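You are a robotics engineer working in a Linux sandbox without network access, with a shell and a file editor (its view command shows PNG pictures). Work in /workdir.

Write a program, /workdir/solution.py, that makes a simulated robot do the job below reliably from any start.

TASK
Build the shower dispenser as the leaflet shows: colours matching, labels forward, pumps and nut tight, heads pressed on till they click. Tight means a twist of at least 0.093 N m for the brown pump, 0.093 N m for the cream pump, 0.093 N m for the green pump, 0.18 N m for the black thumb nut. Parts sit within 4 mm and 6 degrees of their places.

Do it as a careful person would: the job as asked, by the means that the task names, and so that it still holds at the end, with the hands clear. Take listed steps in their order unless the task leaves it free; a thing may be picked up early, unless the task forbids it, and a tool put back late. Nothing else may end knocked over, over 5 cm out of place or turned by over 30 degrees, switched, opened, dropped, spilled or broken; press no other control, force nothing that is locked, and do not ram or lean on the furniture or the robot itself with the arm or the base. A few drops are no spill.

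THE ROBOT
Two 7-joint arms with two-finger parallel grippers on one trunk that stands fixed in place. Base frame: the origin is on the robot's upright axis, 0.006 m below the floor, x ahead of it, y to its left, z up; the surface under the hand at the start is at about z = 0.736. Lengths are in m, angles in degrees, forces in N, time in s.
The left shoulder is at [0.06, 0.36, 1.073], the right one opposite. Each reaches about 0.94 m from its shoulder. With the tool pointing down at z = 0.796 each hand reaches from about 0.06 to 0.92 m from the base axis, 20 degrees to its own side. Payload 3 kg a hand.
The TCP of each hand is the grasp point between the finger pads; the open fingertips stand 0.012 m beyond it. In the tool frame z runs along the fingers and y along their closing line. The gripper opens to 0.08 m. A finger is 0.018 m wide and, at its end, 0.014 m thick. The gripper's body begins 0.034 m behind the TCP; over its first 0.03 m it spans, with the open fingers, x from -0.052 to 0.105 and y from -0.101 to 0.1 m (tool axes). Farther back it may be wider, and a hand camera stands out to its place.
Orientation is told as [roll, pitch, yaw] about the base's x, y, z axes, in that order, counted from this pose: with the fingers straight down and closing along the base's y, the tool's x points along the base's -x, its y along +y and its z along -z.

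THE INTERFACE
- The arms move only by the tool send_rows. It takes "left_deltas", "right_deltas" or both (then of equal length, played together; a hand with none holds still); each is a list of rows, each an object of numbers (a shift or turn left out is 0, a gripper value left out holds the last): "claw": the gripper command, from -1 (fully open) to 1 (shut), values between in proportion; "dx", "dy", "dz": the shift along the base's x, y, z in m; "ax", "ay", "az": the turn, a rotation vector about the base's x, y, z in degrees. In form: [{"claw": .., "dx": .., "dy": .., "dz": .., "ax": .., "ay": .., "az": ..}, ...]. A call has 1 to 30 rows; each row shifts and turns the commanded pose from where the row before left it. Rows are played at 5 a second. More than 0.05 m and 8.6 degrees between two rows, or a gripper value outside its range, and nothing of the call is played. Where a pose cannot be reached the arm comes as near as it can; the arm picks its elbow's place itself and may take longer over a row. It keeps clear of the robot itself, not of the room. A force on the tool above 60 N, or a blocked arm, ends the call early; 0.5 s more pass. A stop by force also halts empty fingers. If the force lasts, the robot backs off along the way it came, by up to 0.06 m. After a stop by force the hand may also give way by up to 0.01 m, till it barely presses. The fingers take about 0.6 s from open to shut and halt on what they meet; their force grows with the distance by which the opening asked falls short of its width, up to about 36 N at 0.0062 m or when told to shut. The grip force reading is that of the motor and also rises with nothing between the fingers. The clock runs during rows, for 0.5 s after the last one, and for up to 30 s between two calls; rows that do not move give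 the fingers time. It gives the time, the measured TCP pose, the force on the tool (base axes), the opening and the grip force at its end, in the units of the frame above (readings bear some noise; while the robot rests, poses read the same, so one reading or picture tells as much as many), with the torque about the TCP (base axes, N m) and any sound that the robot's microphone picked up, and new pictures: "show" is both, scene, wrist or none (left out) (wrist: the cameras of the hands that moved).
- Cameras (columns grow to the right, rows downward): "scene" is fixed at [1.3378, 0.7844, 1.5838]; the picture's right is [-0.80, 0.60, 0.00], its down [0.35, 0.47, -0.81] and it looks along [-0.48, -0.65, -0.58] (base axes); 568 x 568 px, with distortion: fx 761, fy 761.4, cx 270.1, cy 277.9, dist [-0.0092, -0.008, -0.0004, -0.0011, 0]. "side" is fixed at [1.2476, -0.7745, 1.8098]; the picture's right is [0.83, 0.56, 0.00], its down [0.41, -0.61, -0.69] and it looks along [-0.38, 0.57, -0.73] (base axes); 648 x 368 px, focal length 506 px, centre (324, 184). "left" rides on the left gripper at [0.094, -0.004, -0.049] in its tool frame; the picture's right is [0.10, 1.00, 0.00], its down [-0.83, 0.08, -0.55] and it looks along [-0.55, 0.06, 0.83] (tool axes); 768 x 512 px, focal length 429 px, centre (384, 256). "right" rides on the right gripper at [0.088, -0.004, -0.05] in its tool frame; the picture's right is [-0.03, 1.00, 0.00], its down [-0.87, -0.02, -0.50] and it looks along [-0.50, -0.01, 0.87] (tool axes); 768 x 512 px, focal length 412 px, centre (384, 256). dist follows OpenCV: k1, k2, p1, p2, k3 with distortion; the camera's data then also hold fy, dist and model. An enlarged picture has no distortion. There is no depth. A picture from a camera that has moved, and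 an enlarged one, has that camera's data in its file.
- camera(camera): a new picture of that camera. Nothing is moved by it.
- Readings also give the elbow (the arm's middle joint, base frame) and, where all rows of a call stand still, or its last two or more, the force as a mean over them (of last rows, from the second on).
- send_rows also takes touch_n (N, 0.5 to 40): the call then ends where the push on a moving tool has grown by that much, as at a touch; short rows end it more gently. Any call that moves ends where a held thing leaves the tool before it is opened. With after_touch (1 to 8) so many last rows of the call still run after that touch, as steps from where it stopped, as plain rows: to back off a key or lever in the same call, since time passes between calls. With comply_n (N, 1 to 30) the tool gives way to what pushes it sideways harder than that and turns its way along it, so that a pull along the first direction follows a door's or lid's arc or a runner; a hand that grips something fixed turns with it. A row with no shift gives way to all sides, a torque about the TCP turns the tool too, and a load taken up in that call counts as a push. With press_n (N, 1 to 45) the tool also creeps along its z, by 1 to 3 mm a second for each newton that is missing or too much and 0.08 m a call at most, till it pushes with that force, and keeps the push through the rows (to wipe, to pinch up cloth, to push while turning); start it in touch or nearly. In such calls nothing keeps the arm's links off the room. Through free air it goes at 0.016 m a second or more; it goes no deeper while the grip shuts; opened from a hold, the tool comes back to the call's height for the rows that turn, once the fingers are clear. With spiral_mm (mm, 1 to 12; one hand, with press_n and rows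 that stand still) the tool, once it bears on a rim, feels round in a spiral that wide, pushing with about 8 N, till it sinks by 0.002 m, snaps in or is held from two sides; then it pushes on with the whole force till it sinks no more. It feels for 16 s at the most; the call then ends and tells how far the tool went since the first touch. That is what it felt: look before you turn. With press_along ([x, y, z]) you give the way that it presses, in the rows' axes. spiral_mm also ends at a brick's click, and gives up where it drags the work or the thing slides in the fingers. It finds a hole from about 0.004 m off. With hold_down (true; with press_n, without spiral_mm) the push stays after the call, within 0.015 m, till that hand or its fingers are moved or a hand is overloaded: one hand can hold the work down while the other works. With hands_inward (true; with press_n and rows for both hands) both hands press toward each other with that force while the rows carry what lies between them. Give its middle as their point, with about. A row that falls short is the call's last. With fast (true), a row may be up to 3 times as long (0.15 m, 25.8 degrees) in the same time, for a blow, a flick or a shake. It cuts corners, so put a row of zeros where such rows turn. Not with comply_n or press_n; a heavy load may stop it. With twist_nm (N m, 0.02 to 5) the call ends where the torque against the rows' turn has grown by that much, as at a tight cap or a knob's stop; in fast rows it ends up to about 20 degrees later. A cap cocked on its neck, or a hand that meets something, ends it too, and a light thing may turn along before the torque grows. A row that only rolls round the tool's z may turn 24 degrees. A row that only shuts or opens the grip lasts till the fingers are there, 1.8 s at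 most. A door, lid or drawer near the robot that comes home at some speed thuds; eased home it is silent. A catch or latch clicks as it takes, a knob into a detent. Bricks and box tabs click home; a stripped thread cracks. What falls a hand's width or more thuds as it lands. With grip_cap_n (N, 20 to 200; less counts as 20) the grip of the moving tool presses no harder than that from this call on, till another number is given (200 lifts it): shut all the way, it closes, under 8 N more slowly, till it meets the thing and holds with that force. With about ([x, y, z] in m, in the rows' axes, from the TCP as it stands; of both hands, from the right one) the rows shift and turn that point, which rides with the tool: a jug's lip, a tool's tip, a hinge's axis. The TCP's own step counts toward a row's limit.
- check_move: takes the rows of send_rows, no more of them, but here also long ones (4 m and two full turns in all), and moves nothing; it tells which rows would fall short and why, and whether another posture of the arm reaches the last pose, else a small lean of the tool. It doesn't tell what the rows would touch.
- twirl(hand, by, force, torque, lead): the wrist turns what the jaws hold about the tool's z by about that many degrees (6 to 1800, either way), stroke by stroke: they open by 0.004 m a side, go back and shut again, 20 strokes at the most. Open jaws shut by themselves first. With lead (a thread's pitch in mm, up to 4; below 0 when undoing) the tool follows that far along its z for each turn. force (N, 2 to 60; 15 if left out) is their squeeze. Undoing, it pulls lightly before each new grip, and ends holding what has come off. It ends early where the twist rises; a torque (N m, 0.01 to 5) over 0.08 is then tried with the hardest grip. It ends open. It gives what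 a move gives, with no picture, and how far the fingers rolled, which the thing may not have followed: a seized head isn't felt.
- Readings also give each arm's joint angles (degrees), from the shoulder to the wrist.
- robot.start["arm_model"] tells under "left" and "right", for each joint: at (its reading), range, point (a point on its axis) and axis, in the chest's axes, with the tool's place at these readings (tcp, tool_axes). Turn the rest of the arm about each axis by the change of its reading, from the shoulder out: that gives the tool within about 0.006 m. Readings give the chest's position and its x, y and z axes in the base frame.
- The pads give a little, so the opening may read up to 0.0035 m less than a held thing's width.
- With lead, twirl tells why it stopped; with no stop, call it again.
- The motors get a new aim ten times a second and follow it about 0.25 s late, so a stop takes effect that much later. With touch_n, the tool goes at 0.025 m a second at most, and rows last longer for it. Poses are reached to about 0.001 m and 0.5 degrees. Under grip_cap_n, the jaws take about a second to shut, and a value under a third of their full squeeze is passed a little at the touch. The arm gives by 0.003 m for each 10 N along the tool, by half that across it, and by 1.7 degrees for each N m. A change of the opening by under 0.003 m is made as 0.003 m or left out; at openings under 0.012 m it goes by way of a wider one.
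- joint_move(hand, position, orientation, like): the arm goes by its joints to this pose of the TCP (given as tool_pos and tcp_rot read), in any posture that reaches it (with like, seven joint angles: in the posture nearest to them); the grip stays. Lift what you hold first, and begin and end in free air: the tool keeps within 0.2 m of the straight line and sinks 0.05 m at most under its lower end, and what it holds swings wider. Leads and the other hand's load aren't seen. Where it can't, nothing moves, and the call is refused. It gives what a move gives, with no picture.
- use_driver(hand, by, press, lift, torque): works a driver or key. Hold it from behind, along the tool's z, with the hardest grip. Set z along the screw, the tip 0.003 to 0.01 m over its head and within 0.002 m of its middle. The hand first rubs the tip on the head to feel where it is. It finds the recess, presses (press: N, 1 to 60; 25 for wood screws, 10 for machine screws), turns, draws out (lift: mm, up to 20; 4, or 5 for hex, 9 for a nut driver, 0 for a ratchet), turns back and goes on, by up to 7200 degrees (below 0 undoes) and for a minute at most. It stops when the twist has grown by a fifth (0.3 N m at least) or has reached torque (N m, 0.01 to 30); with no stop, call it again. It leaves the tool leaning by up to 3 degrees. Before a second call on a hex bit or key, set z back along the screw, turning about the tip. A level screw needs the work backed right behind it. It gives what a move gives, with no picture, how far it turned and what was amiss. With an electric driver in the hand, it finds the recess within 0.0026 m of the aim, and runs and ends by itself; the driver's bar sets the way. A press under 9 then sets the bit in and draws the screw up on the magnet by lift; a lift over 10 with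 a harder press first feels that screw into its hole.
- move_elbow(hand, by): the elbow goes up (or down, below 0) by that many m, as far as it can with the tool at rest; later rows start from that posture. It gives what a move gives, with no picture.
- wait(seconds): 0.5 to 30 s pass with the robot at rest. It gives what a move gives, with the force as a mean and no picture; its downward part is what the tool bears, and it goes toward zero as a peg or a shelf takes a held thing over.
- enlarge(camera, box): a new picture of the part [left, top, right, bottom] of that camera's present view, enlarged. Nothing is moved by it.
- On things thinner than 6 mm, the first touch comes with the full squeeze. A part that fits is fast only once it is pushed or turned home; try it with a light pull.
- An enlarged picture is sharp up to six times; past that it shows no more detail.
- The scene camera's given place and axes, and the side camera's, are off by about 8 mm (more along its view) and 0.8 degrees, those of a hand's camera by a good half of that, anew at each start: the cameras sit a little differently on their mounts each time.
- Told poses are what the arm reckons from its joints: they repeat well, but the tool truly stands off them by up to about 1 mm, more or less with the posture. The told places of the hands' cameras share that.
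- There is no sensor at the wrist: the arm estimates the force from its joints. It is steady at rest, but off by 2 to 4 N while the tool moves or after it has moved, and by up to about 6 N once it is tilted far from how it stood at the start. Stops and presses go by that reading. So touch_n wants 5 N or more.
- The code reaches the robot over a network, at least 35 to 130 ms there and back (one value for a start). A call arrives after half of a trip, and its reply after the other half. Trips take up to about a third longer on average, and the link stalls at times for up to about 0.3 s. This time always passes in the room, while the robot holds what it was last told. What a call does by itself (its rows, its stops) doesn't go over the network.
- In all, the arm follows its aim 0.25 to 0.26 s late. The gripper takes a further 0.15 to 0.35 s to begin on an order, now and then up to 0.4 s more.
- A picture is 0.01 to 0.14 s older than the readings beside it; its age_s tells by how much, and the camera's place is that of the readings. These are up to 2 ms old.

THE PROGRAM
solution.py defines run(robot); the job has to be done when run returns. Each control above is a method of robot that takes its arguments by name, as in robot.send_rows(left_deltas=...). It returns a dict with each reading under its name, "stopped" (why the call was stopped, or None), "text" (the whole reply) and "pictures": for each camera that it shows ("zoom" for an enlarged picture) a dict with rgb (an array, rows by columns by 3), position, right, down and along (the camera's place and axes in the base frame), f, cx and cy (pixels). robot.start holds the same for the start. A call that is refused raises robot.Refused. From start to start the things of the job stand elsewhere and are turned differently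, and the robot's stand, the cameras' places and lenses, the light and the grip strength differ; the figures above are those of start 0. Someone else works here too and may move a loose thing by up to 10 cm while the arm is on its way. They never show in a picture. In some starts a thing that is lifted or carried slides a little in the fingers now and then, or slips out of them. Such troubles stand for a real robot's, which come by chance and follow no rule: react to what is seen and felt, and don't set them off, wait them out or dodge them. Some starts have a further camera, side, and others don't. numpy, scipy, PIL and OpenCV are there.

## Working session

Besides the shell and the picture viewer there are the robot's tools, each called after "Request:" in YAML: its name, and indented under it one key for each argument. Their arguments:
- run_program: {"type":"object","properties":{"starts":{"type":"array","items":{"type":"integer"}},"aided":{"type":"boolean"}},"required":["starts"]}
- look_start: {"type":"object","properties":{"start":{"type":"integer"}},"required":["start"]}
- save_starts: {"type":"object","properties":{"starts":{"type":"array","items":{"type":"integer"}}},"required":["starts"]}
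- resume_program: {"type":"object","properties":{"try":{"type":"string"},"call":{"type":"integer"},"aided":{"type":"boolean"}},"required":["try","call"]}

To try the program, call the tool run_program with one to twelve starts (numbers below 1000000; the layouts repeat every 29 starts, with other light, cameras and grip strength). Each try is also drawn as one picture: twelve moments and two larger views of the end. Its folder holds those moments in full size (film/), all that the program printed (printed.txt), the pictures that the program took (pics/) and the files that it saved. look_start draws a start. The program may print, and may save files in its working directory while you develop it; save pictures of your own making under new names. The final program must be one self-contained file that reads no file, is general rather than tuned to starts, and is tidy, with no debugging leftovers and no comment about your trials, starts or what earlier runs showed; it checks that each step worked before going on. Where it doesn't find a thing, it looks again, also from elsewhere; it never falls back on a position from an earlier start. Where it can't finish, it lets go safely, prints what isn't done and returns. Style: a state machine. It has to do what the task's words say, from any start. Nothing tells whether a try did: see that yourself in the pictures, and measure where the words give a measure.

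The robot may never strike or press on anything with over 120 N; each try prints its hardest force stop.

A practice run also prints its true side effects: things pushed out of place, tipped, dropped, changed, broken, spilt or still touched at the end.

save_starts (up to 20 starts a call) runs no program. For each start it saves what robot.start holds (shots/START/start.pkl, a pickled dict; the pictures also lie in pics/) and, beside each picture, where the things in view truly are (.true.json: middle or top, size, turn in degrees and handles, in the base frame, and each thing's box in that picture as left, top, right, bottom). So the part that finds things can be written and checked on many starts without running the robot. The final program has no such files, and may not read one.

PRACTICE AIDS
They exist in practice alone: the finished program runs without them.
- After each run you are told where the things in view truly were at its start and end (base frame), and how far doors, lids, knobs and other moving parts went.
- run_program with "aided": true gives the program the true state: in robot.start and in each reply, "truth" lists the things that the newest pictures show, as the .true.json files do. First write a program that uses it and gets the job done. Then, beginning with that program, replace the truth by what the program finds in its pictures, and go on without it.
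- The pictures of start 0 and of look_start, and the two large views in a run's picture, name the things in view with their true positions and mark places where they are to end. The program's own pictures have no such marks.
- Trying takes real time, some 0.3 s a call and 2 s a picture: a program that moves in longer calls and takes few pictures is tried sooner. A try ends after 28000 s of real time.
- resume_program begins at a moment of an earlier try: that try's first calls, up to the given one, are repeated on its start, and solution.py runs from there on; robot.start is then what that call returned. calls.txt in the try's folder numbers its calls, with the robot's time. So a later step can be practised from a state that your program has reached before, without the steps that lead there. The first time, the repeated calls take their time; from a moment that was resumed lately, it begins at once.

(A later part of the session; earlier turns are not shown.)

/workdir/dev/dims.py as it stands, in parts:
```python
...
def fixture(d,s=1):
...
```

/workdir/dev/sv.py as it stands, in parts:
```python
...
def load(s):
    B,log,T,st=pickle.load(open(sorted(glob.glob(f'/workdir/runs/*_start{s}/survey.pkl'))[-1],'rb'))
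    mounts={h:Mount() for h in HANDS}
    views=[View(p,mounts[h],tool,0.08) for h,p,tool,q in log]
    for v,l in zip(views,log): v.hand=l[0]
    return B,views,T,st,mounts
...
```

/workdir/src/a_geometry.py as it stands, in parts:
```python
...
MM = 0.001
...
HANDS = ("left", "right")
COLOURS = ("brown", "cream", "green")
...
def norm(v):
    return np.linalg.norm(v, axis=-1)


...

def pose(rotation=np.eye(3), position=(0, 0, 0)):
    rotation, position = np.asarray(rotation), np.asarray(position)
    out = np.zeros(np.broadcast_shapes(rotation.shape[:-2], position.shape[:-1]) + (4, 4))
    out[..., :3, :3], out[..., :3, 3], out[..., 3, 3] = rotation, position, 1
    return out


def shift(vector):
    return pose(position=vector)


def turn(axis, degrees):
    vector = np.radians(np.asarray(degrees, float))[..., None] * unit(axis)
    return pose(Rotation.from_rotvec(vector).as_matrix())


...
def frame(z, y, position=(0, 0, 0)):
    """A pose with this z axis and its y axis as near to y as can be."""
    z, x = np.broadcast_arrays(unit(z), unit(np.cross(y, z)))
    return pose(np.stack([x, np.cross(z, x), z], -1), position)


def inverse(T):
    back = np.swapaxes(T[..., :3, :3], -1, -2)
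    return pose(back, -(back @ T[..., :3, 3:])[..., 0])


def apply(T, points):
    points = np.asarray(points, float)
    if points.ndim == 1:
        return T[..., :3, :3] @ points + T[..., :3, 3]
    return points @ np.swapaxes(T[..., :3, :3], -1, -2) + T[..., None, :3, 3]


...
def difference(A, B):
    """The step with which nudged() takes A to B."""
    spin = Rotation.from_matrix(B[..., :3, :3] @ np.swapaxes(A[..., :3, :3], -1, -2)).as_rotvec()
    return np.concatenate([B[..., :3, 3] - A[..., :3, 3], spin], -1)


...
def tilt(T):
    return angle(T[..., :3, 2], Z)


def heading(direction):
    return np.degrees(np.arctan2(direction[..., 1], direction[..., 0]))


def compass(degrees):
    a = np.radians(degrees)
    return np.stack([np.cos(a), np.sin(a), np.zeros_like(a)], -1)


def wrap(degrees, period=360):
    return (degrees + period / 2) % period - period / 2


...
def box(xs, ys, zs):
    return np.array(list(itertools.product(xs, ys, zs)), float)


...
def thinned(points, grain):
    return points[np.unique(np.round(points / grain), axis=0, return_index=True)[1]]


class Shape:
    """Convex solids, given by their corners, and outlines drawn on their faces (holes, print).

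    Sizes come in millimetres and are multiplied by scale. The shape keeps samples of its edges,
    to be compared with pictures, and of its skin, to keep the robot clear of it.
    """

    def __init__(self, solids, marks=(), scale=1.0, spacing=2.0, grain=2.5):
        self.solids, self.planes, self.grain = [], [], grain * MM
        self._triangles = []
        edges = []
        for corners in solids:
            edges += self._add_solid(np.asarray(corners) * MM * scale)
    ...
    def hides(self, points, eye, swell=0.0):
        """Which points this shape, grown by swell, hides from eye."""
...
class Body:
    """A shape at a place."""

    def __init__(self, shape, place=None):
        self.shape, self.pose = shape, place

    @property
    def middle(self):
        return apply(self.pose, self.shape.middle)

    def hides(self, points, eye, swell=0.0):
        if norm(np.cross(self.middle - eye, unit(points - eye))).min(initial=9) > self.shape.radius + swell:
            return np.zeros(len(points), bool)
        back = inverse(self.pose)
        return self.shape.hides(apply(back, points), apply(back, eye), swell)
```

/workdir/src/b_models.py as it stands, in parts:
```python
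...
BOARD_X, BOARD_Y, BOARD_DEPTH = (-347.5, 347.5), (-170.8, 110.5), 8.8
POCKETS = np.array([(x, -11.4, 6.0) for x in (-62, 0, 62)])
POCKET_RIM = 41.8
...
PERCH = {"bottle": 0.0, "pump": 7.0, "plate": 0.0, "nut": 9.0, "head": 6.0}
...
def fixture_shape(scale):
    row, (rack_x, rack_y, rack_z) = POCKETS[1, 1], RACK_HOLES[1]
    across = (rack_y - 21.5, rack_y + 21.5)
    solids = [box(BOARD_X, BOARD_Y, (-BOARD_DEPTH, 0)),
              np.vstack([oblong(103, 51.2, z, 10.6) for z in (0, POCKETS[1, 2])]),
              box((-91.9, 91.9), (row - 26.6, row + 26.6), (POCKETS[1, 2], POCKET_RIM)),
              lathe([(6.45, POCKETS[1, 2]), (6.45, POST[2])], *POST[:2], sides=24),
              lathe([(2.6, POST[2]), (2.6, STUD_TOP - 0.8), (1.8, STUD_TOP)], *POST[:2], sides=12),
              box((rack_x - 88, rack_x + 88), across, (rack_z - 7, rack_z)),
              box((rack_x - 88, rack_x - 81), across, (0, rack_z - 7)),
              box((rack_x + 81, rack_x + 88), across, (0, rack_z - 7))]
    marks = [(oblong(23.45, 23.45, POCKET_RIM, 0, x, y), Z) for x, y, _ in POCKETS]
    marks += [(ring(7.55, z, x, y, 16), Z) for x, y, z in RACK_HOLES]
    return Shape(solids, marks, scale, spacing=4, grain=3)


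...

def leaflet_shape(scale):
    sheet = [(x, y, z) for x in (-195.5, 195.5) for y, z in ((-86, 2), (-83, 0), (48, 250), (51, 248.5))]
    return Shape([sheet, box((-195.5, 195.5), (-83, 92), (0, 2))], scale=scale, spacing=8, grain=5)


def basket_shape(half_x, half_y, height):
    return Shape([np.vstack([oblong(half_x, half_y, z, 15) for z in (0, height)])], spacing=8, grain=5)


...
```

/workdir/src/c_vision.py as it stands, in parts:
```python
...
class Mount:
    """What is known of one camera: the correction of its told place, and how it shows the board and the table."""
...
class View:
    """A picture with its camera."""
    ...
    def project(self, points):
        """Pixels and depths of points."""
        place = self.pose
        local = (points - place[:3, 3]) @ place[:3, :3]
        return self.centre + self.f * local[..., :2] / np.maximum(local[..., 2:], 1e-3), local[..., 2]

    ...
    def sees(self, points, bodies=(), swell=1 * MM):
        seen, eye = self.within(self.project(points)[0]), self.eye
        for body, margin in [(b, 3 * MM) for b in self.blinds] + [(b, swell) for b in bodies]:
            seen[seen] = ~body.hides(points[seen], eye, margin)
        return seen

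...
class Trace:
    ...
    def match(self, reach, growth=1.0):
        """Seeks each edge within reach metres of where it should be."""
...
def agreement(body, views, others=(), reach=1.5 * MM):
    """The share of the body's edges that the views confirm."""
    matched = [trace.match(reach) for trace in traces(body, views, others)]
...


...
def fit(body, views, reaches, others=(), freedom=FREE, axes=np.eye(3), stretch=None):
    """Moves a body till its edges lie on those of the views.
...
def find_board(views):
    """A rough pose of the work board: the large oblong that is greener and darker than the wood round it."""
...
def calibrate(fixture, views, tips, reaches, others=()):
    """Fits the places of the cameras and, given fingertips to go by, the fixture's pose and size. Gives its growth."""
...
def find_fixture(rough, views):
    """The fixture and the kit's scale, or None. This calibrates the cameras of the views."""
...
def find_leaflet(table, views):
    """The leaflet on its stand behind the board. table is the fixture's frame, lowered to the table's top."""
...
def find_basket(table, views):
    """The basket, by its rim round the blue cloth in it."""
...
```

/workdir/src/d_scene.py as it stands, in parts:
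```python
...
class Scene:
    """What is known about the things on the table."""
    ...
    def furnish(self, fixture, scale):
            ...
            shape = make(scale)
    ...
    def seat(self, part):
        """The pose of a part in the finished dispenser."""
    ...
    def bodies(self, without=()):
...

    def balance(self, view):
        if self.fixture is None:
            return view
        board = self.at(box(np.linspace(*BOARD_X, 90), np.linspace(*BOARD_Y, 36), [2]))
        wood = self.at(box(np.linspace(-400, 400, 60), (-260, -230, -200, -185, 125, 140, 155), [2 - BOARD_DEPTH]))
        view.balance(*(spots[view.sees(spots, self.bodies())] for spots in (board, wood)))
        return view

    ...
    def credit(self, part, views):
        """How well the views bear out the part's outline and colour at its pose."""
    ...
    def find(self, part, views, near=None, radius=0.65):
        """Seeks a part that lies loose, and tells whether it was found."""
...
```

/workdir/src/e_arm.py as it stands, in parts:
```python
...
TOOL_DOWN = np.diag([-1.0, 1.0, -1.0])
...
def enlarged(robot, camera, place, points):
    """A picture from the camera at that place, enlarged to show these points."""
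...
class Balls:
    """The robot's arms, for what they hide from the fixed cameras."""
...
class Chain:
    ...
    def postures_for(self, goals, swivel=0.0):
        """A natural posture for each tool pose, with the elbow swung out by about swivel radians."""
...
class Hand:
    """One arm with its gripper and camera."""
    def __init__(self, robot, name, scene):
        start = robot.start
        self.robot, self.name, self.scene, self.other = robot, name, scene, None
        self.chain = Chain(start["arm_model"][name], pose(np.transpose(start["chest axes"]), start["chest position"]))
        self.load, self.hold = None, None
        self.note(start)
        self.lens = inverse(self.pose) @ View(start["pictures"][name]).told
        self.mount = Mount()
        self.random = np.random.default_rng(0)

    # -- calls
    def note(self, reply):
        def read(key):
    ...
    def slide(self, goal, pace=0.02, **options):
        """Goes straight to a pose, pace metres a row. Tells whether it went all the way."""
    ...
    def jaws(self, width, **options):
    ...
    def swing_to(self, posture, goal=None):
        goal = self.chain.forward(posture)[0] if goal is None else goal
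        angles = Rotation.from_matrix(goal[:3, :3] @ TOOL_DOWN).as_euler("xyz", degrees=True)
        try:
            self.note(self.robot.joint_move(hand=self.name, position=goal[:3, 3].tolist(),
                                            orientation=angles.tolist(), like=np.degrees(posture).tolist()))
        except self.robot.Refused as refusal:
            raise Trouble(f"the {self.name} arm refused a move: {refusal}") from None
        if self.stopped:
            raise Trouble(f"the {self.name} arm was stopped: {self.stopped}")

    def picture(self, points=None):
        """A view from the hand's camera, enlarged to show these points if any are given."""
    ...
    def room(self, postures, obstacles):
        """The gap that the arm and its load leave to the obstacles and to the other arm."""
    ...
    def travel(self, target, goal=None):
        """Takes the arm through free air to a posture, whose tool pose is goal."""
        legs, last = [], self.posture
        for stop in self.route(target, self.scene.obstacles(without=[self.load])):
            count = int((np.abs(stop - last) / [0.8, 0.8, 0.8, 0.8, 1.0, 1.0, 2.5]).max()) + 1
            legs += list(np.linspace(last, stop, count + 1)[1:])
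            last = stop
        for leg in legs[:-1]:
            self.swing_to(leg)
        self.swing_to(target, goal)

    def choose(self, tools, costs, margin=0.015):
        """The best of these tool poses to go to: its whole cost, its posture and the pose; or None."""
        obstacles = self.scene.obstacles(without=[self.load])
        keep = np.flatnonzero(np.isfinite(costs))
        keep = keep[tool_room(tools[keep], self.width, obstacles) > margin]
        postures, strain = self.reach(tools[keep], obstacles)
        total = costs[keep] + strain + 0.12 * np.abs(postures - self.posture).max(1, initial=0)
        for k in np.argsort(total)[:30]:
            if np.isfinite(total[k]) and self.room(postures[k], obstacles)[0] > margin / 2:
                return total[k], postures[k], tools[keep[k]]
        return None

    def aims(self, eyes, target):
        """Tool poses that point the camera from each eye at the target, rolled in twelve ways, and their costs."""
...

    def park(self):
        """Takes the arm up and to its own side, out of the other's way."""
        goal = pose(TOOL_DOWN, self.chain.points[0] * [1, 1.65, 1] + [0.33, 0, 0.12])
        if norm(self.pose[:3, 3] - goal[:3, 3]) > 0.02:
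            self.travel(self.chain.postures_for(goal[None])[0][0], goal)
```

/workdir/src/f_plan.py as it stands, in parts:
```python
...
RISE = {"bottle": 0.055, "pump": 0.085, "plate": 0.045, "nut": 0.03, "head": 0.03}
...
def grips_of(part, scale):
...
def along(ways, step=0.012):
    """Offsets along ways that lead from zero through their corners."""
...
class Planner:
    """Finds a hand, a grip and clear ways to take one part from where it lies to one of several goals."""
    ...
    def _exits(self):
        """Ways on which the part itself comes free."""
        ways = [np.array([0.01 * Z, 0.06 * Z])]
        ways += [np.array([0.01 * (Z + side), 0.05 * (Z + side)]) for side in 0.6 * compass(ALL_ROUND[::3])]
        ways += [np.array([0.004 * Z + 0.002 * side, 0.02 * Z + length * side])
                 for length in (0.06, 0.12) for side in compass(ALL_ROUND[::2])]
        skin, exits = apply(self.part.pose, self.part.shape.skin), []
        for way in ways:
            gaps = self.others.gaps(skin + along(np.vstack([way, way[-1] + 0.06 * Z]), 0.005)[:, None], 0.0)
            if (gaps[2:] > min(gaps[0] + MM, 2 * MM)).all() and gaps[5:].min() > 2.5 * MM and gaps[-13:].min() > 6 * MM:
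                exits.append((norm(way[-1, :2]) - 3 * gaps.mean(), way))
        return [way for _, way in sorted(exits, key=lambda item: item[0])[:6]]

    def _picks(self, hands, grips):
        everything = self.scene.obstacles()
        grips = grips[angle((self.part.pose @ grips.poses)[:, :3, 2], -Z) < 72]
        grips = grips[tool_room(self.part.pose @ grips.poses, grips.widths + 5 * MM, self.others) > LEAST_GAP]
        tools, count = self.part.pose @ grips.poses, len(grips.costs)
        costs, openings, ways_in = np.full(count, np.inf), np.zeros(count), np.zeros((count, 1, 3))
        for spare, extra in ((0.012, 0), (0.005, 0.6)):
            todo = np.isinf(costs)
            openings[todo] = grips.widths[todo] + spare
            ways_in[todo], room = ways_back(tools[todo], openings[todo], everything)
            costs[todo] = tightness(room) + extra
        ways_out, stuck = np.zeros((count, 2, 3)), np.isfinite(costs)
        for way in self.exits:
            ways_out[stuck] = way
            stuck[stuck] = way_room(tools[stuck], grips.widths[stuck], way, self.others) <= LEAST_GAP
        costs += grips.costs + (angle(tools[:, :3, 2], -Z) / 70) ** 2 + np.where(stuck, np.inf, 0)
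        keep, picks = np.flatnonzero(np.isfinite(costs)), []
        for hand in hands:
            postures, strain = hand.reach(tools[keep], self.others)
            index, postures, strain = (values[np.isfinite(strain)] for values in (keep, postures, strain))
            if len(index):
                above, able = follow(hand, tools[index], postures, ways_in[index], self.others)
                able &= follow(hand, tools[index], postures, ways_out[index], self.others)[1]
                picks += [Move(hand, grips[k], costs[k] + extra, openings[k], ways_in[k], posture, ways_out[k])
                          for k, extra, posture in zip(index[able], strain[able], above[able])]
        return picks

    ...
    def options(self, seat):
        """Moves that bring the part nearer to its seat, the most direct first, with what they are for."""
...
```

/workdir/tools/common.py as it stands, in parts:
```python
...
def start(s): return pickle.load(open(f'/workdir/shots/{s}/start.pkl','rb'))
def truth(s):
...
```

```bash
cd /workdir && python - <<'E'
s=open('src/a_geometry.py').read()
s+='''
    def clearances(self, points, most):
        """How far each point is outside the body, counted up to most; below zero inside it."""
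        local, gaps = apply(inverse(self.pose), points), np.full(points.shape[:-1], most)
        for corners, planes in zip(self.shape.solids, self.shape.planes):
            near = ((local > corners.min(0) - most) & (local < corners.max(0) + most)).all(-1)
            gaps[near] = np.minimum(gaps[near], (local[near] @ planes[:, :3].T + planes[:, 3]).max(1))
        return gaps
'''
open('src/a_geometry.py','w').write(s)
s=open('src/b_models.py').read()
i=s.index("def leaflet_shape"); j=s.index("def basket_shape")
s=s[:i]+'''def leaflet_shape(scale):
    profile = ((-87, 2), (-84, 0), (47, 250), (50, 248.5), (92, 0))
    return Shape([[(x, y, z) for x in (-195.5, 195.5) for y, z in profile]], scale=scale, spacing=8, grain=5)


'''+s[j:]
open('src/b_models.py','w').write(s)
s=open('src/d_scene.py').read()
s=s.replace('''    def balance(self, view):''','''    def clearance(self, points, without=(), most=0.015):
        """The least gap from each group of points to the bodies; below zero where it sinks into one."""
        return np.min([body.clearances(points, most).min(-1) for body in self.bodies(without)], axis=0)

    def balance(self, view):''')
open('src/d_scene.py','w').write(s)
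s=open('src/f_plan.py').read()
i=s.index("        skin, exits = apply"); j=s.index("    def _picks")
s=s[:i]+'''        part, exits = self.part, []
        if part.kind == "pump" and tilt(part.pose) < 25:
            return [np.outer([0.01, RISE["pump"]], part.pose[:3, 2])]
        skin = apply(part.pose, thinned(part.shape.skin, 0.004))
        for way in ways:
            gaps = self.scene.clearance(skin + along(np.vstack([way, way[-1] + 0.06 * Z]), 0.006)[:, None], [part])
            if gaps.min() > min(gaps[0], 0) - 0.5 * MM and gaps[-3:].min() > 5 * MM and gaps[5:].min() > MM:
                exits.append((norm(way[-1, :2]) - 8 * gaps.mean(), way))
        return [way for _, way in sorted(exits, key=lambda item: item[0])[:10]]

'''+s[j:]
open('src/f_plan.py','w').write(s)
E
cat > src/g_job.py <<'E'
from f_plan import *
# ---------------------------------------------------------------- the job

STEPS = ("bottle", "pump", "plate", "nut", "head")


class Eyes:
    """Takes the cameras to where they see what is wanted."""

    def __init__(self, robot, scene, hands):
        self.robot, self.scene, self.hands = robot, scene, hands
        self.fixed = {}

    def survey(self, board):
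        """Views of the board from above, by both hands."""
        views = []
        board = board if board[1, 0] > 0 else board @ turn(Z, 180)
        for hand, side in zip(self.hands, (1, -1)):
            for x, y in ((0.36, 0.17), (0.12, 0.17), (0.12, -0.15), (0.36, -0.15)):
                offsets = box((0, 0.07 * side, 0.14 * side), (0, 0.06, 0.12), [0])
                tools, costs = hand.aims(apply(board, offsets + [x * side, y, 0.42]), apply(board, 0.9 * x * side * X))
                costs = costs + 8 * norm(offsets)[:, None] + 0.5 * np.abs(tools[..., :3, 0] @ board[:3, 0])
                choice = hand.choose(tools.reshape(-1, 4, 4), costs.ravel())
                if choice:
                    hand.travel(*choice[1:])
                    views.append(hand.picture())
            hand.park()
        return views

    def calibrate_fixed(self):
        for name in ("scene", "side"):
            if name in self.robot.start["pictures"]:
                first = self.robot.start["pictures"][name]
                height, width = first["rgb"].shape[:2]
                view = View(self.robot.enlarge(camera=name, box=[0, 0, width, height])["pictures"]["zoom"])
                view.blinds = [Balls(self.hands)]
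                calibrate(self.scene.fixture, [view], [], (35, 25, 18, 12, 8, 5, 4))
                if agreement(self.scene.fixture, [view], reach=4 * MM) > 0.55:
                    self.fixed[name] = self.scene.balance(view)
        return list(self.fixed.values())

    def from_afar(self, points):
        """Enlarged views of these points from the fixed cameras that can see them."""
        views, blinds = [], [Balls(self.hands)]
        for name, whole in self.fixed.items():
            whole.blinds = blinds
            if whole.sees(points, self.scene.furniture).mean() > 0.15:
                views.append(View(enlarged(self.robot, name, whole.pose, points), whole.mount))
                views[-1].blinds = blinds
        return [self.scene.balance(view) for view in views]

    def go_to_see(self, target, directions, costs, distances=(0.22, 0.3, 0.4), subject=None, hands=None):
        """Points a hand's camera at the target from one of these directions. Gives that hand, or None."""
        others = self.scene.bodies([subject])
        eyes = (target + np.multiply.outer(distances, directions)).reshape(-1, 3)
        costs = np.add.outer(3 * np.array(distances), costs).ravel()
        clear = np.array([not any(body.hides(target[None], eye, 3 * MM)[0] for body in others) for eye in eyes])
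        choices = []
        for hand in (hands or self.hands) if clear.any() else ():
            tools, leans = hand.aims(eyes[clear], target)
            choice = hand.choose(tools.reshape(-1, 4, 4), (0.5 * leans + costs[clear, None]).ravel())
            if choice:
                choices.append((choice[0] + 0.3 * hand.parked, hand, choice[1:]))
        if not choices:
            return None
        _, hand, goal = min(choices, key=lambda choice: choice[0])
        hand.travel(*goal)
        return hand


def bearings(headings, slants):
    """Directions with these headings, so many degrees off the vertical; and both angles for each."""
    heading_, slant, _ = box(headings, slants, [0]).T
    return compass(heading_) * np.sin(np.radians(slant))[:, None] + np.outer(np.cos(np.radians(slant)), Z), heading_, slant


class Job:
    """The state machine. Each state is a method that does one thing, checks it and returns the next state."""

    def __init__(self, robot):
        self.robot, self.scene = robot, Scene()
        self.hands = [Hand(robot, name, self.scene) for name in HANDS]
        self.hands[0].other, self.hands[1].other = self.hands[::-1]
        self.eyes = Eyes(robot, self.scene, self.hands)
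        self.done, self.part, self.move = set(), None, None

    def survey(self):
        scene = self.scene
        board = find_board([View(picture) for picture in self.robot.start["pictures"].values()])
        for hand in self.hands:
            hand.slide(shift(Z * (1.15 - hand.pose[2, 3])) @ hand.pose, 0.04, claw=-0.25)
        for hand in self.hands:
            hand.park()
        views = self.eyes.survey(board)
        scene.furnish(*find_fixture(board, views))
        views = [scene.balance(view) for view in views]
        afar = self.eyes.calibrate_fixed()
        scene.furniture += filter(None, [find_leaflet(scene.table, views + afar), find_basket(scene.table, views + afar)])
        for part in scene.parts.values():
            scene.find(part, views)
        self.grips = {part.kind: grips_of(part, scene.unit) for part in scene.parts.values() if part.colour not in COLOURS[1:]}
E
python - <<'E'
s=open('/workdir/src/e_arm.py').read()
s=s.replace('''        legs, last = [], self.posture
''','''        if goal is not self.berth and not self.other.load:
            self.other.park()
        legs, last = [], self.posture
''')
i=s.index("    def park(self)")
s=s[:i]+'''    @property
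    def parked(self):
        return norm(self.pose[:3, 3] - self.berth[:3, 3]) < 0.02

    def park(self):
        """Takes the arm up and to its own side, out of the other's way."""
        if not self.parked:
            self.travel(self.chain.postures_for(self.berth[None])[0][0], self.berth)
'''
s=s.replace('''        self.mount = Mount()
''','''        self.mount = Mount()
        self.berth = pose(TOOL_DOWN, self.chain.points[0] * [1, 1.65, 1] + [0.33, 0, 0.12])
''')
s=s.replace('''        for k in np.argsort(total)[:30]:
            if np.isfinite(total[k]) and self.room(postures[k], obstacles)[0] > margin / 2:
                return total[k], postures[k], tools[keep[k]]
        return None
''','''        if not np.isfinite(total).any():
            return None
        return total.min(), postures[total.argmin()], tools[keep[total.argmin()]]
''').replace("keep = np.flatnonzero(np.isfinite(costs))\n        keep = keep[tool_room","keep = np.flatnonzero(np.isfinite(costs) & self.near(tools))\n        keep = keep[np.argsort(costs[keep])[:400]]\n        keep = keep[tool_room")
open('/workdir/src/e_arm.py','w').write(s)
E
cat > dev/harness.py <<'E'
"""dev only: logging wrapper round the robot, checkpoints, overlays"""
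import pickle,time,json,os,re,sys,cv2,numpy as np
class Logged:
    def __init__(s,robot):
        s.r=robot; s.start=robot.start; s.Refused=robot.Refused; s.n=0; s.truth={t['name']:t for t in robot.start.get('truth',[])}
    def __getstate__(s): return {'start':s.start,'n':s.n,'truth':s.truth}
    def __setstate__(s,d): s.__dict__.update(d)
    def __getattr__(s,name):
        if name.startswith('_') or name=='r': raise AttributeError(name)
        def call(**k):
            s.n+=1
            r=getattr(s.r,name)(**k)
            s.truth.update({t['name']:t for t in r.get('truth') or []})
            h=k.get('hand') or ('left' if 'left_deltas' in k else 'right' if 'right_deltas' in k else None)
            if h and (name!='joint_move' or r['stopped']):
                rows=k.get(h+'_deltas',[]); d=[round(1000*sum(x.get(a,0) for x in rows),1) for a in ('dx','dy','dz')]
                opt={a:b for a,b in k.items() if not a.endswith('deltas') and a not in('hand','like','position','orientation')}
                if rows and 'claw' in rows[0]: opt['w']=round(40*(1-rows[0]['claw']),1)
                extra=[l for l in r['text'].splitlines() if l.strip() and not re.match(r'(left_|right_|clock|chest|truth|Played \d+ of|played)',l)]
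                print(f"   #{s.n} {h[0]} {name[:5]} {d if any(d) else ''} {opt or ''} z {r[h+'_tool_pos'][2]:.4f} F {r[h+'_ft_force']} Tz {r[h+'_ft_torque'][2]} w {1000*r[h+'_gripper_width']:.1f} g {r[h+'_grip_force']} {'STOP '+str(r['stopped']) if r['stopped'] else ''} | {' '.join(extra)[:260]}".replace("'",''),flush=True)
            return r
        return call
def overlay(ns,name,view,bodies,others=None):
    img=view.rgb.copy()
    for b in bodies:
        if b.pose is None: continue
        t=ns['Trace'](b,view,bodies if others is None else others,4000)
        for p in view.project(ns['apply'](b.pose,b.shape.points[t.index]))[0]: cv2.circle(img,tuple(np.round(p*8).astype(int).tolist()),7,(255,0,255),-1,cv2.LINE_AA,3)
    os.makedirs('ov',exist_ok=True); cv2.imwrite(f'ov/{name}.jpg',img[...,::-1],[cv2.IMWRITE_JPEG_QUALITY,92])
def checkpoint(job,tag):
    pickle.dump(job,open(f'ck_{job.robot.n}.pkl','wb')); print('CHECKPOINT',job.robot.n,tag,flush=True)
def restore(robot,path):
    job=pickle.load(open(path,'rb')); job.robot.r=robot; job.robot.Refused=robot.Refused
    r=robot.wait(seconds=0.5); job.robot.n+=1
    for h in job.hands: h.note(r)
    return job
E
cat > dev/exp.py <<'E'
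import sys; sys.path[:0]=['/workdir/src','/workdir/dev']
from g_job import *
from harness import *
TN={'bottle':'dispenser bottle','pump':'pump','head':'pump head'}
def tname(p): return {'plate':'lock plate','nut':'black thumb nut'}.get(p.kind) or f'{p.colour} {TN[p.kind]}'
def ov(job,tag,view): overlay(globals(),f'{job.robot.n:03d}_{tag}',view,job.scene.bodies())
def terr(job,p,tag=''):
    t=job.robot.truth[tname(p)]; S=job.scene
    print(tag,p.name,'err',((p.middle-t['centre'])/MM).round(1),'yaw',round(wrap(heading(p.pose[:3,0])-t['yaw']),1),'tilt',tilt(p.pose).round(1),t.get('tilt'),'true origin',((apply(inverse(S.fixture.pose),t['centre'])-p.shape.middle)/S.unit).round(1))
def plan(job,p):
    S=job.scene
    if p.kind in('pump','nut') and 20<tilt(p.pose)<160: p.pose=frame(p.pose[:3,2],Z,p.pose[:3,3])
    P=Planner(S,job.hands,p,job.grips[p.kind])
    why,m=next(((w,m) for w,m in P.options(shift(Z*PERCH[p.kind]*S.unit)@S.seat(p)) if m),(None,None))
    print('PLAN',p.name,why,m and (m.hand.name,m.grip.leans,m.grip.widths,round(m.cost,1))); m.purpose=why
    return m
def pick(job,p,m):
    S,h=job.scene,m.hand
    h.travel(m.pick_posture,shift(m.way_in[-1])@p.pose@m.grip.poses); h.jaws(m.opening)
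    v=h.picture(apply(p.pose,p.shape.corners)); terr(job,p,'before')
    fit(p,[v],(4,2,1),S.bodies([p]),freedom=(0.003,0.003,1e-4,0.003,0.003,0.1)); terr(job,p,'hover %.2f'%S.credit(p,[v])); ov(job,'hover',v)
    h.slide(p.pose@m.grip.poses,0.01,touch_n=10); h.jaws(0)
    h.load,h.hold=p,inverse(h.pose)@p.pose; t=h.pose
    for w in m.way_out: h.slide(shift(w)@t)
    inhand(job,h)
def inhand(job,h,extra=()):
    p=h.load; S=job.scene
    v=h.picture(np.vstack([apply(p.pose,p.shape.corners),*extra])); h0=h.hold
    fit(p,[v],(5,3,2,1,0.6),S.bodies([p]),freedom=(0.003,0.001,0.003,0.02,0.1,0.05),axes=h.pose[:3,:3]); h.hold=inverse(h.pose)@p.pose
    terr(job,p,'inhand %.2f %s'%(S.credit(p,[v]),(difference(h0,h.hold)*([1e3]*3+[57.3]*3)).round(1))); ov(job,'hand',v)
    return v
def carry(job,p,m):
    h=m.hand; h.travel(m.place_posture,shift(m.way_down[-1])@m.goal@inverse(h.hold))
def release(job,m):
    h=m.hand; h.load=None; h.jaws(m.grip.widths+8*MM); h.slide(shift(m.way_back[-1])@h.pose)
def check(job,h,p):
    S=job.scene; v=h.picture(apply(p.pose,p.shape.corners)); fit(p,[v],(5,3,2,1),S.bodies([p])); terr(job,p,'after %.2f'%S.credit(p,[v])); ov(job,'after',v)
E
cat > solution.py <<'E'
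import sys; sys.path[:0]=['/workdir/src','/workdir/dev']
from exp import *
def run(robot):
    job=Job(Logged(robot)); job.survey(); S=job.scene; checkpoint(job,'survey'); print(list(job.eyes.fixed))
    for c in ('cream','brown','green'):
        p=S.parts['bottle',c]
        p.pose=p.pose@turn(Z,90*np.round(wrap(job.robot.truth[tname(p)]['yaw']-heading(p.pose[:3,0]))/90))
        m=plan(job,p); h=m.hand; pick(job,p,m); carry(job,p,m); inhand(job,h)
        tool=m.goal@inverse(h.hold)
        h.slide(shift(Z*0.043)@tool); inhand(job,h); tool=m.goal@inverse(h.hold); h.slide(shift(Z*0.041)@tool)
        h.slide(shift(-Z*0.004)@tool,0.005,touch_n=8); print('above seat',(h.pose[:3,3]-tool[:3,3])/MM)
        release(job,m); check(job,h,p); p.pose=S.seat(p)
    checkpoint(job,'bottles')
E
tools/par.sh dev/t12.py 17 28
```

```text
17 25s bpu:Lk-70/3.5,R0/1.2, gpu:FAIL(10,0) bnu:FAIL(10,6) bhe:FAIL(10,11)
28 20s bpu:Lk90/2.7,L0/1.3, cpu:FAIL(10,0) gpu:FAIL(10,0) spl:FAIL(10,0) bhe:FAIL(10,0)
```

Request:
run_program:
  starts: [28]
  aided: true

```text
start 28: the program ran to its end; ended at 155 s after 89 calls; force stops 0; side effects: none; picture: runs/011_start28/film.png
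truly, at the start (base frame, m): brown dispenser bottle middle [0.641, -0.174, 0.786], turned -52.0 degrees; cream dispenser bottle middle [0.523, -0.285, 0.777], turned 54.0 degrees; green dispenser bottle middle [0.638, -0.255, 0.786], turned -67.0 degrees; lock plate middle [0.845, -0.228, 0.748], turned 122.0 degrees; brown pump middle [0.769, 0.056, 0.755], turned 144.0 degrees; cream pump middle [0.646, 0.111, 0.755], turned 50.0 degrees; green pump middle [0.665, 0.196, 0.755], turned -104.0 degrees; black thumb nut middle [0.758, 0.179, 0.748], turned 142.0 degrees; brown pump head middle [0.56, 0.117, 0.75], turned -11.0 degrees; cream pump head middle [0.709, 0.29, 0.75], turned -162.0 degrees; green pump head middle [0.555, 0.237, 0.75], turned -126.0 degrees; dispenser holder middle [0.667, -0.027, 0.8], turned 92.0 degrees; shower dispenser leaflet middle [0.419, -0.026, 0.862], turned 87.0 degrees; dispenser work board middle [0.696, -0.026, 0.77], turned 92.0 degrees; blue pyjama top middle [0.642, -0.586, 0.768], its own corners (two of the hem, then the upper outer ends) [[0.635, -0.507, 0.738], [0.645, -0.579, 0.737], [0.545, -0.638, 0.737], [0.717, -0.529, 0.737]], the middle of its top edge [0.621, -0.671, 0.741], 21% lying open
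truly, at the end (base frame, m): brown dispenser bottle middle [0.645, -0.173, 0.786], turned -55.0 degrees; cream dispenser bottle middle [0.677, -0.027, 0.793], turned 91.0 degrees; green dispenser bottle middle [0.676, 0.033, 0.793], turned 92.0 degrees; lock plate middle [0.845, -0.228, 0.748], turned 122.0 degrees; brown pump middle [0.771, 0.06, 0.754], turned 65.0 degrees; cream pump middle [0.65, 0.109, 0.754], turned -28.0 degrees; green pump middle [0.669, 0.194, 0.754], turned -26.0 degrees; black thumb nut middle [0.758, 0.179, 0.748], turned 142.0 degrees; brown pump head middle [0.56, 0.117, 0.75], turned -11.0 degrees; cream pump head middle [0.709, 0.29, 0.75], turned -162.0 degrees; green pump head middle [0.555, 0.237, 0.75], turned -126.0 degrees; dispenser holder middle [0.667, -0.027, 0.8], turned 92.0 degrees; dispenser work board middle [0.696, -0.026, 0.77], turned 92.0 degrees; shower dispenser leaflet middle [0.419, -0.026, 0.862], turned 87.0 degrees
about the tools z of: [180.0, -220.0]
before green bottle err [-0.   0.4 -0.1] yaw -0.8 tilt 0.2 0 true origin [-2.305e+02  3.610e+01 -1.000e-01]
hover 0.77 green bottle err [-0.5  0.7  0. ] yaw -0.1 tilt 0.1 0 true origin [-2.305e+02  3.610e+01 -1.000e-01]
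   #74 r send_ [-0.4, 1.0, -50.0] {touch_n: 10} z 0.8351 F [-0.1, -0.1, 0.7] Tz 0.11 w 33.0 g 0.1  | right joints allow a turn about the tools z of: [180.0, -220.0]
   #75 r send_  {w: 0.0} z 0.8352 F [0.5, -0.2, 0.4] Tz 0.13 w 20.5 g 34.0  | right joints allow a turn about the tools z of: [180.0, -220.0]
   #76 r send_ [0.0, 0.0, 10.0]  z 0.8443 F [0.2, 0.0, -1.1] Tz 0.1 w 20.5 g 33.5  | right joints allow a turn about the tools z of: [180.0, -220.0]
   #77 r send_ [0.0, 0.0, 50.9]  z 0.8959 F [0.4, 0.0, -0.9] Tz 0.16 w 20.5 g 34.4  | right joints allow a turn about the tools z of: [180.0, -220.0]
inhand 0.87 [ 0.6 -0.2 -0.7  0.5 -0.2  0.2] green bottle err [-0.3  0.3  0.4] yaw -0.3 tilt 0.5 0 true origin [-230.5   37.1   61.9]
inhand 0.88 [ 0.3  0.1  0.1 -0.1  0.3 -0. ] green bottle err [0.6 0.2 0.9] yaw -0.2 tilt 0.2 0 true origin [ 62.  -10.8  60.9]
   #83 r send_ [0.1, -0.3, -11.9]  z 0.8835 F [-0.5, 0.6, 0.1] Tz -0.1 w 20.5 g 33.4  | right joints allow a turn about the tools z of: [300.0, -60.0]
inhand 0.88 [ 0.2 -0.2 -0.3  0.   0.   0. ] green bottle err [0.9 0.2 1.1] yaw 0.3 tilt 0.3 0 true origin [ 62.  -10.8  48.7]
   #85 r send_ [-0.1, -0.3, -2.1]  z 0.8814 F [-0.6, 0.1, -0.3] Tz -0.12 w 20.5 g 33.8  | right joints allow a turn about the tools z of: [300.0, -60.0]
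   #86 r send_ [0.6, 0.4, -45.0] {touch_n: 8} z 0.8425 F [0.8, 0.8, 0.9] Tz -0.07 w 20.5 g 33.9 STOP stopped in row 10 (right hand): the force on the tool changed by as much as was asked; the commanded pose now lies on the rows line, as far along as the tool got | right joints allow a turn about the tools z of: [300.0, -60.0] stopped in row 10 (right hand): the force on the tool changed by as much as was asked; the commanded pose now lies on the rows line, as far along as the tool got
above seat [ 0.79599954 -0.13080183  2.10492042]
   #87 r send_  {w: 29.3} z 0.8424 F [0.7, 0.2, 0.7] Tz -0.07 w 29.5 g 0.0  | right joints allow a turn about the tools z of: [300.0, -60.0]
   #88 r send_ [0.0, -0.0, 50.0]  z 0.8920 F [0.8, -0.2, -0.7] Tz 0.07 w 29.5 g 0.0  | right joints allow a turn about the tools z of: [300.0, -60.0]
after 0.82 green bottle err [0.6 0.7 1.2] yaw -0.5 tilt 0.3 0 true origin [ 61.  -10.8   7. ]
CHECKPOINT 89 bottles
```

```bash
cd /workdir && sed 's/| .*joints allow[^]]*\]//; s/stopped in row.*got//' runs/011_start28/printed.txt | head -38 | cut -c1-170; cat > tools/sheet.py <<'E'
import sys,glob,cv2,numpy as np
# sheet.py ncol scale files...
nc,k=int(sys.argv[1]),float(sys.argv[2]); ims=[]
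for f in sys.argv[3:]:
    i=cv2.imread(f); i=cv2.resize(i,None,fx=k,fy=k,interpolation=cv2.INTER_AREA); cv2.putText(i,f.split('/')[-1][:-4],(4,14),0,0.5,(0,255,255),1); ims.append(i)
h=max(i.shape[0] for i in ims); w=max(i.shape[1] for i in ims); G=np.zeros((-(-len(ims)//nc)*h,nc*w,3),np.uint8)
for n,i in enumerate(ims): G[n//nc*h:n//nc*h+i.shape[0],n%nc*w:n%nc*w+i.shape[1]]=i
cv2.imwrite('/workdir/v/a.png',G)
E
python tools/sheet.py 4 0.55 $(ls runs/011_start28/ov/*.jpg | head -12)
```

```text
   #1 l send_ [0.0, 0.0, 57.2] {w: 50.0} z 1.1510 F [0.5, 0.4, 0.4] Tz -0.09 w 50.0 g 0.1  
   #2 r send_ [0.0, 0.0, 105.8] {w: 50.0} z 1.1504 F [-0.6, -0.2, 0.0] Tz 0.04 w 50.0 g 0.0  
CHECKPOINT 28 survey
['scene', 'side']
PLAN cream bottle seat ('left', np.float64(0.0), np.float64(0.021253361702354263), np.float64(0.9))
   #31 l send_  {w: 33.3} z 0.8774 F [0.5, 1.5, 1.8] Tz -0.07 w 33.0 g 0.0  
before cream bottle err [-0.2 -0.5  1.2] yaw -0.4 tilt 0.1 0 true origin [-257.7  153.8   -9.3]
hover 0.84 cream bottle err [ 0.2 -0.8  1.3] yaw -0.6 tilt 0.0 0 true origin [-257.7  153.8   -9.3]
   #33 l send_ [0.8, -0.3, -50.0] {touch_n: 10} z 0.8276 F [2.3, -0.1, 0.2] Tz -0.08 w 33.0 g 0.0  
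   #34 l send_  {w: 0.0} z 0.8277 F [2.3, 0.0, 0.3] Tz -0.08 w 20.6 g 33.7  
   #35 l send_ [0.0, 0.0, 10.0]  z 0.8371 F [1.3, -0.3, -0.6] Tz -0.11 w 20.6 g 34.2  
   #36 l send_ [0.1, -0.1, 50.6]  z 0.8882 F [0.8, -0.6, -0.3] Tz -0.11 w 20.6 g 33.9  
inhand 0.78 [ 0.5 -0.1  0.1  0.  -0.2  0.2] cream bottle err [1.3 0.  0.8] yaw -0.8 tilt 0.2 0 true origin [-258.6  154.9   52.7]
inhand 0.88 [ 0.2 -0.4 -0.2 -0.1  0.1 -0.7] cream bottle err [0.7 1.  0.6] yaw 0.3 tilt 0.2 0 true origin [ -1.  -10.   61.9]
   #43 l send_ [0.8, -0.0, -12.6]  z 0.8844 F [-0.6, 0.8, 0.9] Tz -0.08 w 20.6 g 34.1  
inhand 0.87 [-0.6  0.6  0.1  0.1 -0.1  0. ] cream bottle err [1.1 0.1 1. ] yaw -0.2 tilt 0.3 0 true origin [ -0.  -11.1  48.7]
   #45 l send_ [-0.8, 0.2, -2.0]  z 0.8818 F [-1.2, 0.7, 1.2] Tz -0.02 w 20.6 g 33.6  
   #46 l send_ [0.6, 0.2, -44.4] {touch_n: 8} z 0.8432 F [1.1, 1.2, 0.9] Tz 0.1 w 20.6 g 33.6 STOP 
above seat [0.82380028 0.44745883 1.7502507 ]
   #47 l send_  {w: 29.3} z 0.8433 F [1.4, 1.0, 1.1] Tz 0.1 w 29.5 g 0.0  
   #48 l send_ [0.0, -0.0, 50.0]  z 0.8933 F [1.2, 0.8, 0.8] Tz -0.1 w 29.5 g 0.1  
after 0.86 cream bottle err [1.9 0.1 1.9] yaw 0.3 tilt 0.4 0 true origin [  0.  -10.1   7. ]
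PLAN brown bottle seat ('right', np.float64(0.0), np.float64(0.021253361702354263), np.float64(0.8))
   #54 r send_  {w: 33.3} z 0.8854 F [0.1, 0.9, 0.5] Tz -0.18 w 33.0 g 0.0  
before brown bottle err [0.3 0.  0.5] yaw -0.5 tilt 0.2 0 true origin [-1.483e+02  3.070e+01 -1.000e-01]
hover 0.91 brown bottle err [-0.4 -0.1  0.4] yaw -0.4 tilt 0.1 0 true origin [-1.483e+02  3.070e+01 -1.000e-01]
   #56 r send_ [-0.5, -0.2, -49.9] {touch_n: 10} z 0.8354 F [-0.6, -0.9, 0.5] Tz -0.04 w 33.0 g 0.1  
   #57 r send_  {w: 0.0} z 0.8357 F [-0.5, -0.2, 0.6] Tz -0.05 w 20.5 g 34.2  
   #58 r send_ [0.0, 0.0, 10.0]  z 0.8455 F [0.4, 0.3, -0.9] Tz -0.04 w 20.5 g 33.8  
   #59 r send_ [0.1, 0.0, 50.2]  z 0.8957 F [0.0, 0.5, -0.2] Tz -0.04 w 0.0 g 26.5 STOP stopped in row 3 (right hand): the held thing left the tool; the commanded pose is
inhand 0.37 [ 2.3  0.3  0.2 -0.2  0.2  2.9] brown bottle err [-2.  -3.3 60.2] yaw 8.6 tilt 0.3 0 true origin [-1.473e+02  3.070e+01 -1.000e-01]
inhand 0.13 [-0.4  0.6  2.7 -0.  -0.9 -1.8] brown bottle err [40.1 84.7 58.9] yaw 157.2 tilt 0.8 0 true origin [-1.473e+02  3.070e+01 -1.000e-01]
   #64 r send_ [-1.8, 0.2, -9.9]  z 0.8867 F [-0.2, -0.1, 0.9] Tz -0.04 w 0.0 g 26.4  
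inhand 0.11 [-2.5  0.1 -1.8  0.7 -3.1 -1.2] brown bottle err [38.3 84.2 50.2] yaw 157.3 tilt 3.4 0 true origin [-1.473e+02  3.070e+01 -1.000e-01]
   #66 r send_ [-2.3, 1.0, -3.5]  z 0.8831 F [-0.9, 0.0, -0.1] Tz -0.07 w 0.0 g 26.6  
   #67 r send_ [0.2, 0.1, -44.9] {touch_n: 8} z 0.8381 F [-1.1, 0.6, 0.3] Tz 0.08 w 0.0 g 26.7  
above seat [-0.10488044 -0.15739616 -4.11672586]
   #68 r send_  {w: 29.3} z 0.8381 F [-0.6, 0.7, -0.3] Tz 0.07 w 29.0 g 0.1  
```

View /workdir/v/a.png

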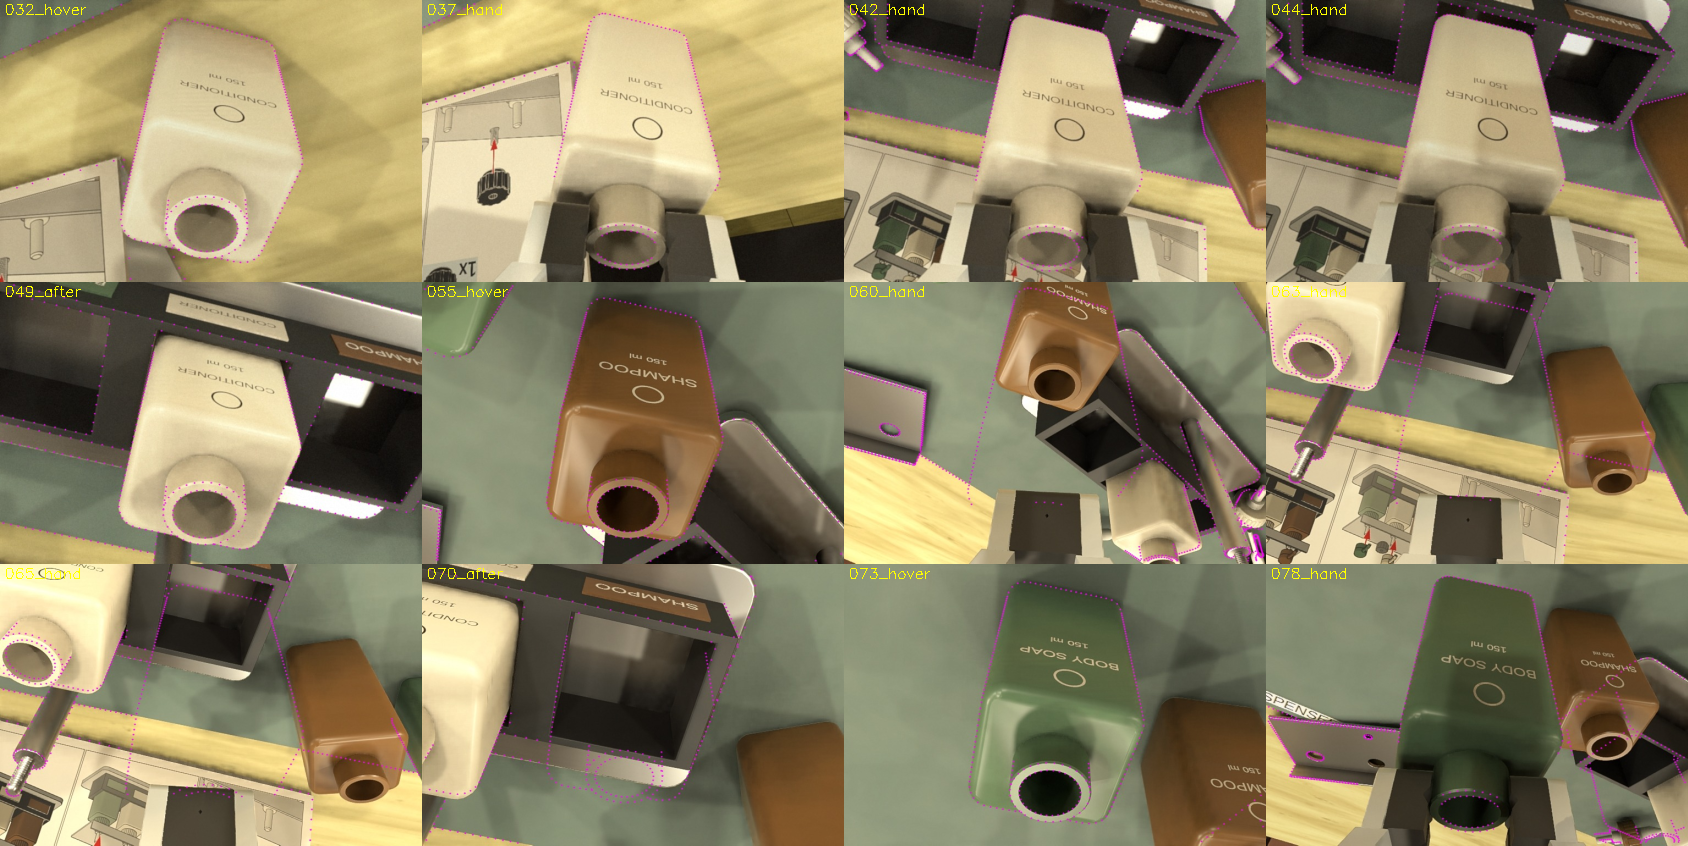

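```bash
cd /workdir && python - <<'E'
s=open('src/b_models.py').read()
s=s.replace("(x, -11.4, 6.0)","(x, -11.4, 7.9)").replace("for z in (0, POCKETS[1, 2])","for z in (0, 6)").replace("(POCKETS[1, 2], POCKET_RIM)","(6, POCKET_RIM)").replace("(6.45, POCKETS[1, 2])","(6.45, 6)")
open('src/b_models.py','w').write(s)
s=open('dev/harness.py').read()
s=s.replace("r'(left_|right_|clock","r'(left|right|stopped|clock").replace("'STOP '+str(r['stopped'])","'STOP '+re.sub(r'; the commanded.*|stopped in | \\(.* hand\\)','',r['stopped']).replace('the force on the tool changed by as much as was asked','touch')")
s=s.replace("import pickle,time","import numpy; numpy.set_printoptions(suppress=True,legacy='1.25',linewidth=200)\nimport pickle,time")
s+='''
def quiet():
    sys.stdout=open('log.txt','w',buffering=1)
'''
open('dev/harness.py','w').write(s)
E
cat > solution.py <<'E'
import sys; sys.path[:0]=['/workdir/src','/workdir/dev']
from exp import *
def run(robot):
    quiet(); job=restore(robot,'/workdir/runs/011_start28/ck_89.pkl'); S=job.scene
    p=S.parts['bottle','brown']; p.pose=shift([0.645,-0.173,S.fixture.pose[2,3]])@turn(Z,-55)
    m=plan(job,p); h=m.hand; pick(job,p,m); carry(job,p,m); inhand(job,h)
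    tool=m.goal@inverse(h.hold); h.slide(shift(Z*0.041)@tool)
    h.slide(shift(-Z*0.004)@tool,0.005,touch_n=8); print('above seat',(h.pose[:3,3]-tool[:3,3])/MM)
    release(job,m); check(job,h,p); p.pose=S.seat(p)
    for c in COLOURS: S.parts['bottle',c].pose=S.seat(S.parts['bottle',c])
    p=S.parts['pump','brown']; old=p.centre; vs=[]
    for hd in (90,270):
        d,a,b=bearings([hd-30,hd,hd+30],[25,35]); h=job.eyes.go_to_see(old,d,0*a,subject=p); vs.append(h.picture())
    S.find(p,vs,old,0.1)
    m=plan(job,p); h=m.hand; pick(job,p,m); carry(job,p,m); inhand(job,h)
    for k,v in enumerate(job.eyes.from_afar(apply(p.pose,p.shape.corners))): ov(job,f'afar{k}',v)
    tool=m.goal@inverse(h.hold); h.slide(shift(Z*0.07)@tool); h.slide(tool,0.005,touch_n=6); release(job,m); check(job,h,p)
    m=plan(job,p); h=m.hand; pick(job,p,m); carry(job,p,m); b=S.parts['bottle','brown']; v=inhand(job,h,[apply(b.pose,b.shape.solids[1])])
    fit(b,[v],(3,2,1),S.bodies([b]),LEVEL); terr(job,b); ov(job,'b',v)
    goal=m.goal.copy(); goal[:2,3]=b.pose[:2,3]
    tool=goal@inverse(h.hold); h.slide(shift(Z*0.075)@tool); h.slide(shift(Z*0.025)@tool,0.01); v=inhand(job,h,[apply(b.pose,b.shape.solids[1])])
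    fit(b,[v],(3,2,1),S.bodies([b]),LEVEL); terr(job,b); ov(job,'b',v); goal[:2,3]=b.pose[:2,3]; tool=goal@inverse(h.hold);  h.slide(shift(Z*0.012)@tool,0.01)
    job.move=m; checkpoint(job,'pump above')
    h.slide(shift(-Z*0.012)@tool,0.002,touch_n=6); terr(job,p,'touch'); print('height',(p.pose[2,3]-b.pose[2,3])/S.unit)
    for k in range(2):
        r=job.robot.twirl(hand=h.name,by=900,force=20,torque=0.13,lead=3); h.note(r); print(r['text'][-500:]); ov(job,'tw',h.picture(apply(p.pose,p.shape.solids[0]))); terr(job,p,'twirl')
E
```

```text
(no output)
```

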